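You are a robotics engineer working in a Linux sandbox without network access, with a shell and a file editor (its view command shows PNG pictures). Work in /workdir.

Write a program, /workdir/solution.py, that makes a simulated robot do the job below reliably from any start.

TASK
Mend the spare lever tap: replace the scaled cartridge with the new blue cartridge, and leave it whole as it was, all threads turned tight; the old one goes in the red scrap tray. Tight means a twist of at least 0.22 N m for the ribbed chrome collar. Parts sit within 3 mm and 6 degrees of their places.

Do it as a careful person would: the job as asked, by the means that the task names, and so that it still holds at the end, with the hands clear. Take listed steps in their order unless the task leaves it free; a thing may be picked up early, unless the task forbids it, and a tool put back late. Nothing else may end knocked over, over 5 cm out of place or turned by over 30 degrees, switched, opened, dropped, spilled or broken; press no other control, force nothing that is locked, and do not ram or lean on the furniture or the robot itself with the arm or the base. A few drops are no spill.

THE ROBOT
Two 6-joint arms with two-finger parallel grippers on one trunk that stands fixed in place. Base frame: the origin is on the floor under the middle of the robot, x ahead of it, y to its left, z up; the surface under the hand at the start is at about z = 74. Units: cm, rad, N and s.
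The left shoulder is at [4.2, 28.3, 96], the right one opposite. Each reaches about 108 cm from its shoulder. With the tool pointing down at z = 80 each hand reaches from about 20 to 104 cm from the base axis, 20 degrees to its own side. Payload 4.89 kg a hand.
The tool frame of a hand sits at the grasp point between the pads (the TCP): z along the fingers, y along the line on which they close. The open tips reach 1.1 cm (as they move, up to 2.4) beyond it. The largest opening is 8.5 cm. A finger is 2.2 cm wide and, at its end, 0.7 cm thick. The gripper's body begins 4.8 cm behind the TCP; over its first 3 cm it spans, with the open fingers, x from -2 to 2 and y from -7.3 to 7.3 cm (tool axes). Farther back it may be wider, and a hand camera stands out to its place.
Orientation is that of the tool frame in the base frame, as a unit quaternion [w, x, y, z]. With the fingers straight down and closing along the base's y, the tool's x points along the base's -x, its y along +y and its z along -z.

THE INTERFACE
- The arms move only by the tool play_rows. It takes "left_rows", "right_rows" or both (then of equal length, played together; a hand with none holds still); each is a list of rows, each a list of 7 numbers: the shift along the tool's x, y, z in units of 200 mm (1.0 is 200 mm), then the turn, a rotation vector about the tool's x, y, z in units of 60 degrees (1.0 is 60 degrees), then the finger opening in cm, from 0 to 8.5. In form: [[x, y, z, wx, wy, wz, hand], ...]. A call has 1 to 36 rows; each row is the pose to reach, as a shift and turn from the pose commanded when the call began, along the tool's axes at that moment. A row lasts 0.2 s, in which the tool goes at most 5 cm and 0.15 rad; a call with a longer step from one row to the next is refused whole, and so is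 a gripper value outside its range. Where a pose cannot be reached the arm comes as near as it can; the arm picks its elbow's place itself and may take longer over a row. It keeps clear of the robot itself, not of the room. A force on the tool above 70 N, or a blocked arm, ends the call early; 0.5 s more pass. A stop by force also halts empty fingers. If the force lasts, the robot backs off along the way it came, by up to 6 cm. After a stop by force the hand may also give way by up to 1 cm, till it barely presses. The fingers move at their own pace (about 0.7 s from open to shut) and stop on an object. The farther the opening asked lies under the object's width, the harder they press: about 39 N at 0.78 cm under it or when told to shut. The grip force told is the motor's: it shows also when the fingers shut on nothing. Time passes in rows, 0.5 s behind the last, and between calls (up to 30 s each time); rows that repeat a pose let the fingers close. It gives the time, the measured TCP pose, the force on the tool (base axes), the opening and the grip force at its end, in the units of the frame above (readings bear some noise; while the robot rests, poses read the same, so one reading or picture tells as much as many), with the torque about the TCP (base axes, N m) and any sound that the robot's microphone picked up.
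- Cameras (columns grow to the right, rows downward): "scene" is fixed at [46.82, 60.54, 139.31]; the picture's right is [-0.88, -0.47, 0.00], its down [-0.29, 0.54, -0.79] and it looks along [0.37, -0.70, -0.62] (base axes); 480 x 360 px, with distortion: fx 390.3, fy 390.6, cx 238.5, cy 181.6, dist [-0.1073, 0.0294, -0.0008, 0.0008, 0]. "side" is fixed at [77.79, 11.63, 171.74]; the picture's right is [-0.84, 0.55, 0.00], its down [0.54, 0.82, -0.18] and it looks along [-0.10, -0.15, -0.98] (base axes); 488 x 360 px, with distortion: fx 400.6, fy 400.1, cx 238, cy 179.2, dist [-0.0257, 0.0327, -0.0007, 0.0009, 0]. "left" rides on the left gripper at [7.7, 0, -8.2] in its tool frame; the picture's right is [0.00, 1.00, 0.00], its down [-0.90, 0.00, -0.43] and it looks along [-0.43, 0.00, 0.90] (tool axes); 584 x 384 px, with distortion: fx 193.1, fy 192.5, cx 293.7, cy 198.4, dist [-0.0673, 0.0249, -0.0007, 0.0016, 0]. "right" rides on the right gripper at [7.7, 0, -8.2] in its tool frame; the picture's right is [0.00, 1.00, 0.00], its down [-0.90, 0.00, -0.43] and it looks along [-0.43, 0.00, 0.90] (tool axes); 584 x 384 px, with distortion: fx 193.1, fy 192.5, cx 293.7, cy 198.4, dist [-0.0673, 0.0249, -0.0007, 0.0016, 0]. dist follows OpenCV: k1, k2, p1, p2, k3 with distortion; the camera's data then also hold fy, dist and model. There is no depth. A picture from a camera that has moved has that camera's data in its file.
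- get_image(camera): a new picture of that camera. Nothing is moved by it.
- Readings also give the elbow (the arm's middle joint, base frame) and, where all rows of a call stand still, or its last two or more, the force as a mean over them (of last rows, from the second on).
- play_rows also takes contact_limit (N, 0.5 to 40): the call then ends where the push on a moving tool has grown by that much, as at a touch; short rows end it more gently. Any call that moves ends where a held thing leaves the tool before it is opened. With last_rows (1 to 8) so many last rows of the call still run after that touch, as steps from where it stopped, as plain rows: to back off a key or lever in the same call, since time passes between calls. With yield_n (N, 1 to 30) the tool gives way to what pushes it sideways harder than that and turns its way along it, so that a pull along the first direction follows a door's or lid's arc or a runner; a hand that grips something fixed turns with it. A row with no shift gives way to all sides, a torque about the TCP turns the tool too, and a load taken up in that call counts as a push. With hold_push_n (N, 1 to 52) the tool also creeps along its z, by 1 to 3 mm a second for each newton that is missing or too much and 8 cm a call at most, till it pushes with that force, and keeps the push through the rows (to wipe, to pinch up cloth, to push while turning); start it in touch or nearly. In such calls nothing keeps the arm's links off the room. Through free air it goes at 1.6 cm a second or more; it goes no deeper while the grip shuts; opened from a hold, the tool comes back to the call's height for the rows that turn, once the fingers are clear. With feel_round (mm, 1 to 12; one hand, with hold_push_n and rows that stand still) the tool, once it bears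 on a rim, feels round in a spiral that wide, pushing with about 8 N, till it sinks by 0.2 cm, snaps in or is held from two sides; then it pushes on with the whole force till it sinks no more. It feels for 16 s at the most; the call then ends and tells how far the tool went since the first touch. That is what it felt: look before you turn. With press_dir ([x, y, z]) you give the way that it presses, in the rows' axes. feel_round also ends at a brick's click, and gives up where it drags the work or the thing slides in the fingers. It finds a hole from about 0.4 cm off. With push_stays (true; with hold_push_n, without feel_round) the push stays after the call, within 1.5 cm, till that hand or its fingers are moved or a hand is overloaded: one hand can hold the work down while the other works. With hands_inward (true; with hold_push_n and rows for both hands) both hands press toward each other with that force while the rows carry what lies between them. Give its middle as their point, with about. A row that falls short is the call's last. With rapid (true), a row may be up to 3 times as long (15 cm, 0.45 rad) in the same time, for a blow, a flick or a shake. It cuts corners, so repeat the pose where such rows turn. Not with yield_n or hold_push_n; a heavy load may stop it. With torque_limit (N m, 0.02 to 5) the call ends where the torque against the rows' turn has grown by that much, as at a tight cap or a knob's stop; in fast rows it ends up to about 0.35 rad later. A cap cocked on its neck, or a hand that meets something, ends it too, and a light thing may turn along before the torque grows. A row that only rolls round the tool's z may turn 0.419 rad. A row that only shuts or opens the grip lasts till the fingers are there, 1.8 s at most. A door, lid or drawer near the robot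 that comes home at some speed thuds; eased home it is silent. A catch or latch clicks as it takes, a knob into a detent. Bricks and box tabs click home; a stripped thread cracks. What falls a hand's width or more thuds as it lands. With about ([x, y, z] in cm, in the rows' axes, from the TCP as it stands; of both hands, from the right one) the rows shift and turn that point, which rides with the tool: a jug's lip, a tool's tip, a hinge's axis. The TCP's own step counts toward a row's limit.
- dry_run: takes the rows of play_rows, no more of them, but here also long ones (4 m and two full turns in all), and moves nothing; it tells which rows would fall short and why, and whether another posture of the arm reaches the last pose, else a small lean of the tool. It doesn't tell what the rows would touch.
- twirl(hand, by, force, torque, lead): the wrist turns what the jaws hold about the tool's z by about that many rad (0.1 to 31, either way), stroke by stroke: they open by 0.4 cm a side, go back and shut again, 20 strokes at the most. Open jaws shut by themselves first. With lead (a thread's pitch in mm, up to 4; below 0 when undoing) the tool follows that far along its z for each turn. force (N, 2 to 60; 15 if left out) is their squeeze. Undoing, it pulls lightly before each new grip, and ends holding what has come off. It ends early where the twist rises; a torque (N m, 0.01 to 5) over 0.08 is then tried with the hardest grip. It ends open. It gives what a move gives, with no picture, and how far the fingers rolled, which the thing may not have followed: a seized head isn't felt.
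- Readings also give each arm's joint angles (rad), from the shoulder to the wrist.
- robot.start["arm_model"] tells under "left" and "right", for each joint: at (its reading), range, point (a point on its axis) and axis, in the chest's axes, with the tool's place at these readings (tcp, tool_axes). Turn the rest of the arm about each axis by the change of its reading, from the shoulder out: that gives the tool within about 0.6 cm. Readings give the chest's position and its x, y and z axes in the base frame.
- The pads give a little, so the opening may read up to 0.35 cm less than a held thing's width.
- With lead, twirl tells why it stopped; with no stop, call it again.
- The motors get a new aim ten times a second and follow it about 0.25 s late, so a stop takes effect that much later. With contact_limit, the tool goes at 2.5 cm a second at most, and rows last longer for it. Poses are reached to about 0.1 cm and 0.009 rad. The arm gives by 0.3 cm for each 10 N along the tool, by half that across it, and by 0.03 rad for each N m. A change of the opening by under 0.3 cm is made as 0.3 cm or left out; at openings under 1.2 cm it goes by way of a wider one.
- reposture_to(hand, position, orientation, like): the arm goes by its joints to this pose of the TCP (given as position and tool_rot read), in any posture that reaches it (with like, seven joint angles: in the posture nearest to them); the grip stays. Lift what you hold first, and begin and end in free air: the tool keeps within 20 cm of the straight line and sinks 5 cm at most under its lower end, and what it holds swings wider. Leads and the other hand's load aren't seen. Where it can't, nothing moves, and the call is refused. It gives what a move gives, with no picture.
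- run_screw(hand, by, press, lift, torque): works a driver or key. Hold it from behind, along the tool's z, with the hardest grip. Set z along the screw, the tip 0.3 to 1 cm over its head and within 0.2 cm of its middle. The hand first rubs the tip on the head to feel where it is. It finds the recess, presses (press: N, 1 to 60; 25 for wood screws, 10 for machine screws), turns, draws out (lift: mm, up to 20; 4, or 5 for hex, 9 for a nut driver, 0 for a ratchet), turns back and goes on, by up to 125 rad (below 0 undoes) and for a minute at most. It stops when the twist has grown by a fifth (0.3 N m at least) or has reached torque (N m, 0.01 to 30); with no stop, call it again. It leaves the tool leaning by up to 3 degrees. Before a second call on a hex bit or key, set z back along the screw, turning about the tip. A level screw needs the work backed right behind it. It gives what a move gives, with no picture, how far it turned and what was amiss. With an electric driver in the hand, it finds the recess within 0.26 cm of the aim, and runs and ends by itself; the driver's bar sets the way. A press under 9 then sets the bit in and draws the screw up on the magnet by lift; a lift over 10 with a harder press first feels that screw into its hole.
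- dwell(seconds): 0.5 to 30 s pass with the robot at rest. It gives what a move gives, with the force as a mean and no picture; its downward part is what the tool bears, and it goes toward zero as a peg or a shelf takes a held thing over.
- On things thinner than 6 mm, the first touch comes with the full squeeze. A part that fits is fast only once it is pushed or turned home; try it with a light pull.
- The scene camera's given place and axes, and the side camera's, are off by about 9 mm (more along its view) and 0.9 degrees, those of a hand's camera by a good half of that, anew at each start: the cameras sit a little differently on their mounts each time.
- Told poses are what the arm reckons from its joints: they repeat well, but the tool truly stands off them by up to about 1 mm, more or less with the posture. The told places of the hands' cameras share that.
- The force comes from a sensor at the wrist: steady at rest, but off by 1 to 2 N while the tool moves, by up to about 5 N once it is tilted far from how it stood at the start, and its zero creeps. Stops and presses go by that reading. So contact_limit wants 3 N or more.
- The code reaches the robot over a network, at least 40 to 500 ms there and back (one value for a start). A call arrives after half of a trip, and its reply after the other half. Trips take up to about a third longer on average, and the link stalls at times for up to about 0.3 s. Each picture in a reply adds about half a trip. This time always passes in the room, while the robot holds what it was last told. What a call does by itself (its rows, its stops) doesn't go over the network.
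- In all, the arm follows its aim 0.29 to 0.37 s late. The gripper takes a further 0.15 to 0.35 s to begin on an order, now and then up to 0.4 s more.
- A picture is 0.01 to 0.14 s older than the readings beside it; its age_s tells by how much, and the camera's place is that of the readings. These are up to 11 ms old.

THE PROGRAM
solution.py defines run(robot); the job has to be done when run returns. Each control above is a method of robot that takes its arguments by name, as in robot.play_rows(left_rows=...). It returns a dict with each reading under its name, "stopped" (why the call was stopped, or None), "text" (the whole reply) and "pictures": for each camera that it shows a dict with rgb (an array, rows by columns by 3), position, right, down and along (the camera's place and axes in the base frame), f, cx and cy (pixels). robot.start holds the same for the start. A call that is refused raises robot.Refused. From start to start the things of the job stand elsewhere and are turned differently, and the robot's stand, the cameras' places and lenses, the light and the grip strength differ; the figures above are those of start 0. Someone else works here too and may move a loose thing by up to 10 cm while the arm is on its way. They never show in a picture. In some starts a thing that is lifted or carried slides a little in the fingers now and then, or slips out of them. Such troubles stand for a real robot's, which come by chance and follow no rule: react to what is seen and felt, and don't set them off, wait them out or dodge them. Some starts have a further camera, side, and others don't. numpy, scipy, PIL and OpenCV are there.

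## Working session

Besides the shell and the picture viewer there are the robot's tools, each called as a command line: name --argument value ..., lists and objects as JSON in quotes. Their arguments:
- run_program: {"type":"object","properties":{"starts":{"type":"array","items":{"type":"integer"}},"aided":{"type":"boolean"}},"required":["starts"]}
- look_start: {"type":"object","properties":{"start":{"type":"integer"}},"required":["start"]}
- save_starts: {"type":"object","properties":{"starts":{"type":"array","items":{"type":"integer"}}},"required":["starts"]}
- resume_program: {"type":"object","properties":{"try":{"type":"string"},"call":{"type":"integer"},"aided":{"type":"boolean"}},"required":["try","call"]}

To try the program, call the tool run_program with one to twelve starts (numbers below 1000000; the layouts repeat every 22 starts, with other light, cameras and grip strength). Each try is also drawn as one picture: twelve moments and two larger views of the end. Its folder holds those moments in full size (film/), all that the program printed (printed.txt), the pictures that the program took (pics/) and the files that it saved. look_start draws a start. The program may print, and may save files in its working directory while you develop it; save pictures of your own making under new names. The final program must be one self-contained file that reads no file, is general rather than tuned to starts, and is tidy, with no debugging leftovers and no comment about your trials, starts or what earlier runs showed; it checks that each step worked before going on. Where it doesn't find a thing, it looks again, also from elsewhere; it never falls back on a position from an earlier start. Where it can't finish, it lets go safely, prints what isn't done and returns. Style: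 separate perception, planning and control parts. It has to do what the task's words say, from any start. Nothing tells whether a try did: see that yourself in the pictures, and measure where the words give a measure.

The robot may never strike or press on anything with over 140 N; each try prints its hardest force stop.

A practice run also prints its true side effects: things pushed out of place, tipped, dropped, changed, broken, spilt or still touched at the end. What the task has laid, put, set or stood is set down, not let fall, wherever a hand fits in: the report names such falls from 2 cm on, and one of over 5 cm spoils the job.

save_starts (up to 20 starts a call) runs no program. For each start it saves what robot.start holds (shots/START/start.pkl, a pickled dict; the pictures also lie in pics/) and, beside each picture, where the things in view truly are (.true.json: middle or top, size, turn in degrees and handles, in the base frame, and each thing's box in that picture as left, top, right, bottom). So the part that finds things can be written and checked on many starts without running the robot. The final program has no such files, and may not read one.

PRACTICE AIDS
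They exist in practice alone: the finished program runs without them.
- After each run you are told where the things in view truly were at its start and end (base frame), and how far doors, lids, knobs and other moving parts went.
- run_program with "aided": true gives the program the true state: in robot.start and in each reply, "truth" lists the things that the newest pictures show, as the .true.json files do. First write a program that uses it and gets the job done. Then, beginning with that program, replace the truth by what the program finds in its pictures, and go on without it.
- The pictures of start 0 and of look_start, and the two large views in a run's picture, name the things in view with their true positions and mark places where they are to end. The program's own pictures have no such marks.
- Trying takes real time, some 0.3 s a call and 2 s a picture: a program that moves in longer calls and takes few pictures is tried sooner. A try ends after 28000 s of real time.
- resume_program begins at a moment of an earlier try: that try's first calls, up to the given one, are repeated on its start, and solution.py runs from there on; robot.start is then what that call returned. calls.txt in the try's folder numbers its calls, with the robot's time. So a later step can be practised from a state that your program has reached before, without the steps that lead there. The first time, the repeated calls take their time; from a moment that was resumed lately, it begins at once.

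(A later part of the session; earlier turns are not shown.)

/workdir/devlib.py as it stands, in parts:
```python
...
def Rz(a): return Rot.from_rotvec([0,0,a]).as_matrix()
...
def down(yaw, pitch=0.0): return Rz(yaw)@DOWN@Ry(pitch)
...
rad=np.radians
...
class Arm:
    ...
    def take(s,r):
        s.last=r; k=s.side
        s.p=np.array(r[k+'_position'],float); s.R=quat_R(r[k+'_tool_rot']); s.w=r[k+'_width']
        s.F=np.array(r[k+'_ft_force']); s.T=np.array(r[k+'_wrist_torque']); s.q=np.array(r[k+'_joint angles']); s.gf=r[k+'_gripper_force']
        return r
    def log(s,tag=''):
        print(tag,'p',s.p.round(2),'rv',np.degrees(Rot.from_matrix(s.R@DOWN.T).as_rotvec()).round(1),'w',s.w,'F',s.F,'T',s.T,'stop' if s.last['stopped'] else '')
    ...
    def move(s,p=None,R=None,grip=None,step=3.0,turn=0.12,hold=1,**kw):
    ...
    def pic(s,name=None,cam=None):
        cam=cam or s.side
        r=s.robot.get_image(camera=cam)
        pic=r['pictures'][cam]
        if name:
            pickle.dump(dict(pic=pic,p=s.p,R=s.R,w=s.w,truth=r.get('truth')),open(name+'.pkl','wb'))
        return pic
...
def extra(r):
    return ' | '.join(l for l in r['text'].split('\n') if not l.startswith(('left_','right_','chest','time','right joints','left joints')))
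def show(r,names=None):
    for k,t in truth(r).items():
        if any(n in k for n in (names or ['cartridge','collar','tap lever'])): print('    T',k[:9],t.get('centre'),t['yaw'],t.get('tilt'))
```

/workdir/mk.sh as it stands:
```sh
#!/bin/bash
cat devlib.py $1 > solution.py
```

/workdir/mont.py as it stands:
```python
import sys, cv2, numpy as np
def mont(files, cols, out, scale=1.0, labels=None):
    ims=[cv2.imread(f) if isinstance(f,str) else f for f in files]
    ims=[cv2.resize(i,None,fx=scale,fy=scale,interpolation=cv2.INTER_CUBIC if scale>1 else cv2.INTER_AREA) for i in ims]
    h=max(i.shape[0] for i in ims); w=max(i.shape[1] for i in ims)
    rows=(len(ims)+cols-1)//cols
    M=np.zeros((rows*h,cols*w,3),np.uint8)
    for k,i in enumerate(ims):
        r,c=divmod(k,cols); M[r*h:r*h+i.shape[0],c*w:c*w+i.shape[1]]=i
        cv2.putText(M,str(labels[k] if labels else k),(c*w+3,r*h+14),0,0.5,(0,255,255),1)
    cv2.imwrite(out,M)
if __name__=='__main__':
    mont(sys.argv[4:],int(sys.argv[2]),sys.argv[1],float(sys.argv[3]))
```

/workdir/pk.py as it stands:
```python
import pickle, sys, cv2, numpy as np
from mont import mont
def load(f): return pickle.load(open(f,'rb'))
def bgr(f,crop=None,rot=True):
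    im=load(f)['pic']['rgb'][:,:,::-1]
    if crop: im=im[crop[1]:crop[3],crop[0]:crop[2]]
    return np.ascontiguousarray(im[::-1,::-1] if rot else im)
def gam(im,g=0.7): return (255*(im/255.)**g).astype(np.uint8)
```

```bash
cd /workdir; head -28 runs/012_start0/printed.txt | cut -c1-160
```

```text
 p [76.6   0.97 90.54] rv [ 0.1 -3.1 -0.3] w 3.5 F [ 0.5 -0.6  0.1] T [0.09 0.06 0.  ] 
    T new blue  [76.7, 1.0, 88.9] -90.0 3
== 0.3 0 0
touch p [76.75  0.98 88.25] rv [ 0.  -3.2 -0.3] w 3.5 F [ 0.2 -0.3  1.5] T [0.05 0.05 0.  ] stop
    T new blue  [76.8, 1.0, 86.6] -90.0 3
push p [76.74  0.98 88.25] rv [ 0.  -3.3 -0.5] w 3.5 F [-0.9  0.   7.7] T [-0.11  0.01 -0.02] 
    T new blue  [76.8, 1.0, 86.6] -90.0 3
morehe tool got p [76.73  0.99 88.24] rv [ 0.  -3.4 -0.3] w 3.5 F [0.4 0.  1.7] T [ 0.    0.06 -0.01] stop
    T new blue  [76.8, 1.0, 86.6] -90.0 3
    T new blue  [76.8, 1.0, 87.4] -90.0 3
== 0 0.2 0
touch p [76.41  1.11 88.15] rv [-0.1 -2.6  0.2] w 3.5 F [ 0.  -0.7  0.6] T [ 0.01  0.08 -0.02] stop
    T new blue  [76.5, 1.1, 86.5] -90.0 2
push p [76.42  1.11 88.15] rv [-0.2 -2.5  0.2] w 3.5 F [-3.8 -2.7  8.6] T [-0.04  0.17  0.  ] 
    T new blue  [76.5, 1.1, 86.5] -90.0 2
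morethe tool got p [76.46  1.05 86.1 ] rv [-0.2 -2.5  0.1] w 3.5 F [-0.1 -0.5  1.8] T [ 0.    0.03 -0.02] stop
    T new blue  [76.5, 1.0, 84.5] -90.0 0
    T new blue  [76.5, 1.2, 87.5] -90.0 0
== 0 0 90
touch p [76.55  0.92 88.02] rv [ 2.2 -2.2 89.9] w 3.5 F [ 0.2 -0.2  0.8] T [0.05 0.08 0.  ] stop
    T new blue  [76.6, 1.0, 86.4] 0.0 0
push p [76.54  0.92 88.01] rv [ 2.2 -2.3 90. ] w 3.5 F [-1.7 -0.8  8.1] T [-0.02  0.11  0.01] 
    T new blue  [76.6, 1.0, 86.4] 0.0 0
morethe tool got p [76.53  0.9  86.38] rv [ 2.3 -2.2 89.9] w 3.5 F [ 0.4 -0.5  2.3] T [0.14 0.07 0.01] stop
    T new blue  [76.5, 1.0, 84.7] 0.0 0
    T new blue  [76.5, 1.0, 87.6] 0.0 0
== 0 0 20
touch p [76.4   0.96 87.79] rv [ 0.5 -3.1 20.1] w 3.5 F [ 0.8  0.  -0.6] T [0.07 0.03 0.02] stop
```

```bash
cd /workdir; tail -1 runs/012_start0/calls.txt; cat > ex8.py <<'E'
def run(robot):
    a=Arm(robot,'right'); a.grip=0
    c=np.array([76.5,1.0,84.1])
    r=a.move(a.cp-[0,0,3.8],step=0.3,hold=3); a.log('in'+extra(r)); show(r,['blue'])
    a.move(grip=5.5); a.move([76.5,1,92],down(0),grip=7.5);  a.pic('in'); show(a.robot.get_image(camera='right'),['blue'])
    a.move([68.4,-12,92]); a.move([68.4,-12,77.5],step=2); a.move(grip=0); a.log('grip')
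    a.move([68.4,-12,92],step=2); a.move([76.5,1,92]); a.pic('colheld'); show(a.robot.get_image(camera='right'),['collar'])
    a.move([76.5,1,88],step=1)
    r=a.move([76.5,1,84],contact_limit=4,step=0.15); a.log('touch'); show(r,['collar'])
    r=a.move(a.cp-[0,0,0.2],hold=3); a.log('press'+extra(r)); show(r,['collar'])
    a.pic('colon')
    for k in range(6):
        r=a.move(a.cp-[0,0,0.0125],a.cR@Rz(rad(30)),hold=2,turn=0.2); a.log('turn'+extra(r)); show(r,['collar'])
        if k==2:
            a.move(grip=6); a.move(R=a.cR@Rz(rad(-90)),turn=0.4); a.move(grip=0)
    a.move(grip=6); a.move(R=a.cR@Rz(rad(-90)),turn=0.4);
    r=a.take(robot.twirl(hand='right',by=25,force=30,lead=1.5,torque=0.4)); a.log('twirl'); print(extra(r),r['time']); show(r,['collar'])
    a.pic('tight')
E
./mk.sh ex8.py
```

```text
198 435.5 s play_rows
```

resume_program --try "runs/012_start0" --call 198 --aided true

```text
start 0: the program ran to its end; ended at 561 s after 29 calls; force stops 0; side effects: none; picture: runs/013_start0/film.png
truly, at the start (base frame, cm): new blue cartridge middle [78.9, -18.8, 78.3], turned -91.0 degrees; ribbed chrome collar middle [76.5, 1.0, 84.1], turned -90.0 degrees; chrome tap lever middle [73.2, 1.0, 87.7], turned -90.0 degrees; scrap tray top [76.5, 20.0, 75.5], turned -90.0 degrees; red scrap tray middle [76.5, 20.0, 76.2], turned -90.0 degrees; spare lever tap middle [73.5, 1.0, 79.3], turned -90.0 degrees; lever tap work board middle [78.5, 1.0, 75.1], turned -90.0 degrees
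truly, at the end (base frame, cm): new blue cartridge middle [76.5, 1.0, 84.4], turned -84.0 degrees; ribbed chrome collar middle [76.5, 1.0, 84.1], turned -98.0 degrees; chrome tap lever middle [72.2, -26.0, 76.6], turned -90.0 degrees; scaled cartridge middle [73.1, 17.1, 78.2], turned -92.0 degrees; scrap tray top [76.5, 20.0, 75.5], turned -90.0 degrees; spare lever tap middle [73.6, 1.0, 79.3], turned -90.0 degrees; lever tap work board middle [78.5, 1.0, 75.1], turned -90.0 degrees; red scrap tray middle [76.5, 20.0, 76.2], turned -90.0 degrees; lever tap leaflet middle [104.2, 0.3, 87.3], turned -90.0 degrees
in p [76.47  0.98 86.06] rv [ 0.1 -3.1 -0.1] w 3.5 F [-1.  -0.6  8.1] T [-0.09  0.12 -0.01] 
    T new blue  [76.6, 1.0, 84.4] -84.0 0
    T new blue  [76.6, 1.0, 84.5] -84.0 0
grip p [ 68.43 -11.94  77.51] rv [ 0.1 -0.2 -0.1] w 4.86 F [ 0.5 -0.1  1.1] T [0.01 0.06 0.01] 
    T ribbed ch [76.5, 1.0, 91.0] -75.0 0
touch p [76.56  0.99 85.59] rv [ 0.1 -0.2 -0.1] w 4.86 F [ 0.8 -0.2  1.2] T [0.   0.05 0.  ] stop
    T ribbed ch [76.5, 1.0, 84.6] -75.0 0
press p [76.56  1.   85.59] rv [ 0.1 -0.2 -0.1] w 4.86 F [ 1.4 -2.8  3. ] T [0.02 0.08 0.01] 
    T ribbed ch [76.5, 1.0, 84.6] -75.0 0
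turn p [76.55  0.99 85.57] rv [  0.   -0.3 -29.8] w 4.86 F [ 0.9 -2.9  4.6] T [0.01 0.13 0.04] 
    T ribbed ch [76.5, 1.0, 84.6] -105.0 0
turn p [76.54  0.97 85.56] rv [ -0.1  -0.2 -59.7] w 4.86 F [ 0.5 -2.4  4.8] T [-0.24  0.03  0.04] 
    T ribbed ch [76.5, 1.0, 84.6] -135.0 0
turn p [76.53  0.98 85.55] rv [ -0.3  -0.3 -89.7] w 4.86 F [ 0.3 -2.7  4.8] T [-0.02  0.07  0.04] 
    T ribbed ch [76.5, 1.0, 84.5] -165.0 0
turn p [76.46  1.04 85.36] rv [  0.   -0.2 -29.7] w 4.86 F [1.  0.3 0.7] T [0.03 0.09 0.03] 
    T ribbed ch [76.5, 1.0, 84.5] 166.0 0
turn p [76.49  1.04 85.36] rv [ -0.1  -0.2 -59.7] w 4.86 F [0.9 0.7 0.6] T [-0.03  0.05 -0.02] 
    T ribbed ch [76.5, 1.0, 84.5] 136.0 0
turn p [76.53  1.05 85.35] rv [ -0.3  -0.3 -90. ] w 4.86 F [0.9 0.1 0.8] T [0.02 0.06 0.01] 
    T ribbed ch [76.5, 1.0, 84.5] 105.0 0
twirl p [76.48  1.01 85.14] rv [ 0.  -0.6 35.9] w 7.18 F [0.6 0.1 0.9] T [0.   0.08 0.01] stop
fingers rolled: 15.76 | strokes: 8 | stopped: the twist at the wrist rose to the torque asked for 560.4
    T ribbed ch [76.5, 1.0, 84.1] -98.0 0
```

```bash
cd /workdir; python3 -c "
from pk import *
R='runs/013_start0/'
mont([gam(bgr('runs/012_start0/n3.pkl',(220,130,370,330)))]+[gam(bgr(R+n+'.pkl',(220,130,370,330))) for n in ['in','colheld','colon','tight']],5,'v/b.png',2.5)
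"; tail -1 runs/013_start0/calls.txt
```

```text
227 560.5 s get_image
```

View /workdir/v/b.png

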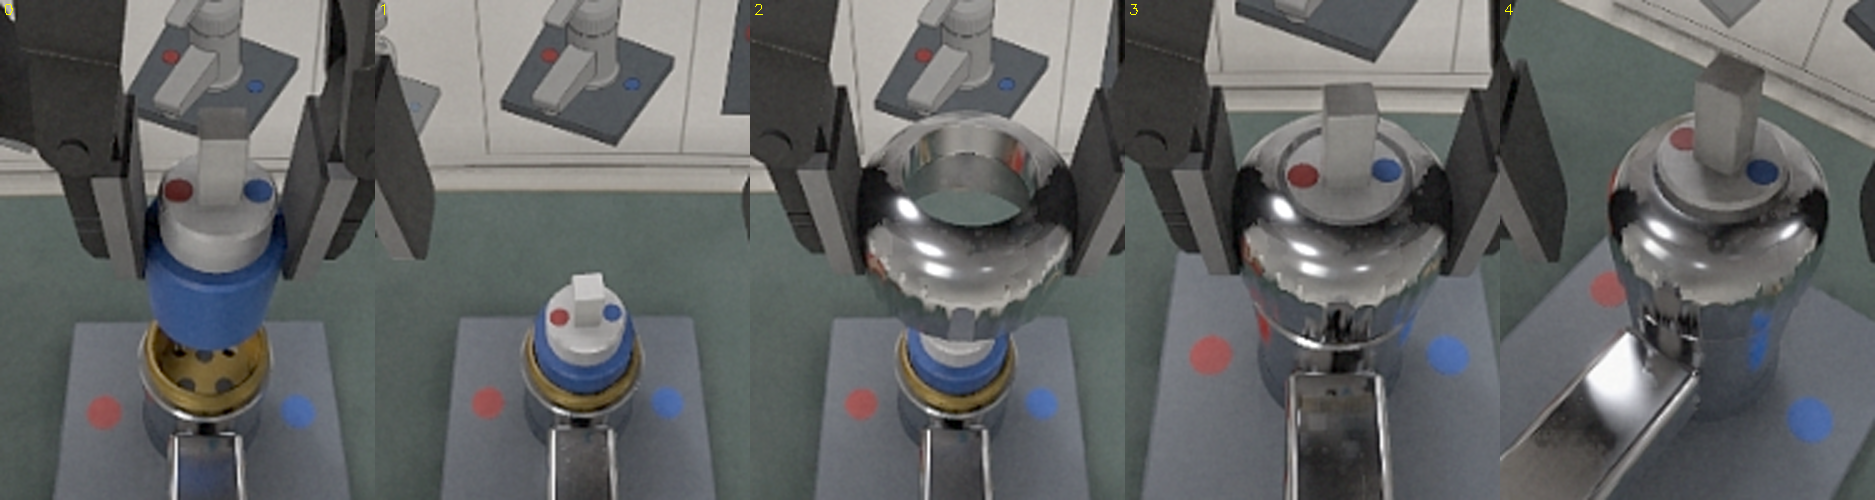

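```bash
cd /workdir; cat > ex9.py <<'E'
def run(robot):
    a=Arm(robot,'right')
    c=np.array([76.5,1.0,84.1])
    # retighten test
    a.move(grip=0); a.log('grip')
    for k in range(4):
        r=a.move(R=a.cR@Rz(rad(0.6)),hold=3); a.log('turn'); show(r,['collar'])
    a.move(grip=7)
    a.move([76.5,1,92],down(0)); a.move([75.5,-26,92],grip=6.5); a.move([75.5,-26,77.55],step=2); a.move(grip=0); a.log('grip')
    a.move([75.5,-26,92],step=2); a.move([76.5,1,92]);a.pic('levheld'); r=a.robot.get_image(camera='right'); show(r,['tap lever'])
    for dx,dy,dyaw in [(0.3,0,6),(0,0.2,6),(0.1,0.1,20),(0,0,0),(0.15,0,6)]:
        print('==',dx,dy,dyaw)
        p=np.array([c[0]+dx,c[1]+dy,91])
        a.move(p,down(rad(dyaw)))
        r=a.move(p-[0,0,3],contact_limit=4,step=0.15); a.log('touch'); show(r,['tap lever'])
        for k in range(3):
            r=a.move(a.cp+[0,0,-0.5],hold=3,step=0.25); a.log('push'+extra(r)); show(r,['tap lever'])
            if a.F[2]>20: break
        if dx!=0.15: a.move(p,step=0.3); show(a.last,['blue','spare'])
    a.move(grip=7); a.move(a.cp+[0,0,5]); a.pic('end')
E
./mk.sh ex9.py
```

```text
(no output)
```

resume_program --try "runs/013_start0" --call 227 --aided true

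```text
start 0: the program ran to its end; ended at 579 s after 46 calls; force stops 1, the hardest at 74 N; side effects: none; picture: runs/014_start0/film.png
truly, at the start (base frame, cm): new blue cartridge middle [78.9, -18.8, 78.3], turned -91.0 degrees; ribbed chrome collar middle [76.5, 1.0, 84.1], turned -90.0 degrees; chrome tap lever middle [73.2, 1.0, 87.7], turned -90.0 degrees; scrap tray top [76.5, 20.0, 75.5], turned -90.0 degrees; red scrap tray middle [76.5, 20.0, 76.2], turned -90.0 degrees; spare lever tap middle [73.5, 1.0, 79.3], turned -90.0 degrees; lever tap work board middle [78.5, 1.0, 75.1], turned -90.0 degrees
truly, at the end (base frame, cm): new blue cartridge middle [76.7, 0.9, 84.5], turned -94.0 degrees; ribbed chrome collar middle [68.4, -12.7, 76.5], turned -75.0 degrees; chrome tap lever middle [73.1, 1.1, 87.6], turned -93.0 degrees; scaled cartridge middle [73.2, 17.1, 78.2], turned -92.0 degrees; scrap tray top [76.5, 20.0, 75.5], turned -90.0 degrees; spare lever tap middle [73.8, 1.0, 79.3], turned -91.0 degrees; lever tap work board middle [78.5, 1.0, 75.1], turned -90.0 degrees; red scrap tray middle [76.5, 20.0, 76.2], turned -90.0 degrees; lever tap leaflet middle [104.2, 0.3, 87.3], turned -90.0 degrees
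-0.01] 
    T chrome ta [73.3, 0.9, 89.4] -85.0 1
pushstops so far: 1, the hardest at 74 N p [76.54  1.17 90.25] rv [ 0.  -0.6  5.8] w 4.14 F [-1.6 -0.4 25.4] T [-0.17 -0.04  0.01] 
    T chrome ta [73.4, 0.9, 89.4] -85.0 1
    T new blue  [76.7, 0.9, 84.4] -97.0 0
    T spare lev [73.8, 0.9, 79.3] -91.0 0
== 0.1 0.1 20
touch p [76.54  1.1  90.25] rv [ 0.  -0.2 19.9] w 4.14 F [ 0.5 -0.1  0.9] T [ 0.01  0.   -0.01] stop
    T chrome ta [73.5, 0.1, 89.4] -71.0 1
pushstops so far: 1, the hardest at 74 N p [76.54  1.11 90.25] rv [-0.1 -0.7 19.9] w 4.14 F [-0.7 -0.4  9.6] T [-0.07  0.06  0.  ] 
    T chrome ta [73.5, 0.1, 89.3] -71.0 1
pushstops so far: 1, the hardest at 74 N p [76.57  1.13 90.24] rv [-0.2 -0.8 19.9] w 4.14 F [-2.7 -0.9 18.3] T [-0.21  0.07 -0.02] 
    T chrome ta [73.6, 0.1, 89.3] -71.0 1
pushstops so far: 1, the hardest at 74 N p [76.57  1.13 90.24] rv [-0.2 -1.  19.9] w 4.14 F [-2.4 -0.5 27.2] T [-0.21  0.04 -0.02] 
    T chrome ta [73.6, 0.1, 89.3] -71.0 1
    T new blue  [76.7, 0.9, 84.4] -97.0 0
    T spare lev [73.8, 0.9, 79.3] -91.0 0
== 0 0 0
touch p [76.56  1.   89.89] rv [-0.2  0.   0.2] w 4.14 F [ 0.6 -0.3 -0.3] T [0.05 0.05 0.01] stop
    T chrome ta [73.3, 1.0, 89.0] -90.0 1
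pushstops so far: 1, the hardest at 74 N p [76.62  0.98 89.79] rv [-0.2 -0.2  0.2] w 4.14 F [ 0.1 -1.1  6.3] T [ 0.01  0.04 -0.04] 
    T chrome ta [73.4, 1.0, 88.9] -90.0 1
pushstops so far: 1, the hardest at 74 N p [76.64  0.97 89.78] rv [-0.3 -0.3  0.1] w 4.14 F [-0.5 -3.1 14.2] T [-0.07  0.07 -0.09] 
    T chrome ta [73.4, 1.0, 88.9] -91.0 1
pushstops so far: 1, the hardest at 74 N p [76.65  0.95 89.76] rv [-0.3 -0.5  0. ] w 4.14 F [-2.7 -4.5 23.5] T [-0.12  0.1  -0.15] 
    T chrome ta [73.4, 1.0, 88.9] -91.0 1
    T new blue  [76.7, 0.9, 84.5] -95.0 1
    T spare lev [73.8, 0.9, 79.3] -91.0 0
== 0.15 0 6
touch p [76.63  0.98 89.85] rv [0.1 0.1 5.7] w 4.14 F [ 0.4 -0.2  1.6] T [-0.02  0.05 -0.02] stop
    T chrome ta [73.4, 0.7, 88.9] -85.0 1
pushstops so far: 1, the hardest at 74 N p [76.64  0.96 89.84] rv [ 0.1 -0.1  5.6] w 4.14 F [-0.6 -1.3  9.6] T [-0.02  0.1  -0.05] 
    T chrome ta [73.4, 0.7, 88.9] -85.0 1
pushstops so far: 1, the hardest at 74 N p [76.63  0.95 89.83] rv [ 0.  -0.5  5.8] w 4.14 F [-1.8 -3.6 17.3] T [-0.06  0.08 -0.11] 
    T chrome ta [73.4, 0.7, 88.8] -85.0 1
pushstops so far: 1, the hardest at 74 N p [76.63  0.94 89.81] rv [ 0.  -0.6  5.7] w 4.14 F [-4.1 -4.9 26.1] T [-0.11  0.1  -0.17] 
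    T chrome ta [73.4, 0.7, 88.8] -85.0 1
```

```bash
cd /workdir; head -28 runs/014_start0/printed.txt | cut -c1-160
```

```text
grip p [76.74  0.68 88.55] rv [  1.3   0.  -11.1] w 0.95 F [ 0.7 -0.2  0.6] T [0.03 0.08 0.2 ] 
turn p [76.74  0.68 88.55] rv [  1.3   0.  -11.2] w 0.95 F [ 0.6 -0.1  0.7] T [0.03 0.05 0.48] 
    T ribbed ch [68.4, -12.7, 76.5] -75.0 0
turn p [76.74  0.68 88.55] rv [  1.4   0.1 -12.1] w 0.95 F [ 0.7 -0.3  0.4] T [0.04 0.1  0.49] 
    T ribbed ch [68.4, -12.7, 76.5] -75.0 0
turn p [76.76  0.7  88.56] rv [  1.1   0.3 -12.9] w 0.95 F [1.3 0.5 0.7] T [0.07 0.02 0.42] 
    T ribbed ch [68.4, -12.7, 76.5] -75.0 0
turn p [76.72  0.72 88.55] rv [  1.    0.1 -13.3] w 0.99 F [0.1 0.1 0.8] T [0.05 0.04 0.42] 
    T ribbed ch [68.4, -12.7, 76.5] -75.0 0
grip p [ 75.41 -26.01  77.62] rv [-0.2  0.2  0. ] w 4.14 F [0.2 0.  0.6] T [-0.03 -0.01  0.  ] 
    T chrome ta [73.2, 1.0, 91.0] -91.0 0
== 0.3 0 6
touch p [76.76  1.06 90.4 ] rv [-0.3  0.1  5.8] w 4.14 F [0.6 0.3 1.3] T [-0.01  0.    0.  ] stop
    T chrome ta [73.6, 0.8, 89.4] -85.0 0
pushstops so far: 1, the hardest at 74 N p [76.78  1.07 90.3 ] rv [-0.2  0.   5.8] w 4.14 F [0.2 0.8 8.5] T [-0.04  0.1  -0.01] 
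    T chrome ta [73.6, 0.8, 89.3] -85.0 0
pushstops so far: 1, the hardest at 74 N p [76.79  1.11 90.29] rv [-0.1 -0.2  6. ] w 4.14 F [-0.7  2.4 16.8] T [-0.04  0.07 -0.03] 
    T chrome ta [73.6, 0.8, 89.3] -85.0 0
pushstops so far: 1, the hardest at 74 N p [76.83  1.16 90.26] rv [-0.2 -0.5  5.8] w 4.14 F [-1.3  1.9 24.7] T [-0.08  0.1  -0.02] 
    T chrome ta [73.6, 0.9, 89.4] -85.0 1
    T new blue  [76.7, 0.9, 84.5] -97.0 0
    T spare lev [73.7, 0.9, 79.3] -91.0 0
== 0 0.2 6
touch p [76.53  1.14 90.27] rv [0.2 0.3 6. ] w 4.14 F [0.4 0.2 1.1] T [-0.01 -0.02 -0.01] stop
    T chrome ta [73.3, 0.9, 89.4] -85.0 1
pushstops so far: 1, the hardest at 74 N p [76.54  1.17 90.26] rv [0.1 0.  5.8] w 4.14 F [-1.4 -0.3  9.6] T [-0.1  -0.01 -0.01] 
    T chrome ta [73.4, 0.9, 89.4] -85.0 1
pushstops so far: 1, the hardest at 74 N p [76.53  1.17 90.25] rv [ 0.1 -0.3  5.8] w 4.14 F [-0.5  0.5 16.3] T [-0.13 -0.08 -0.01] 
```

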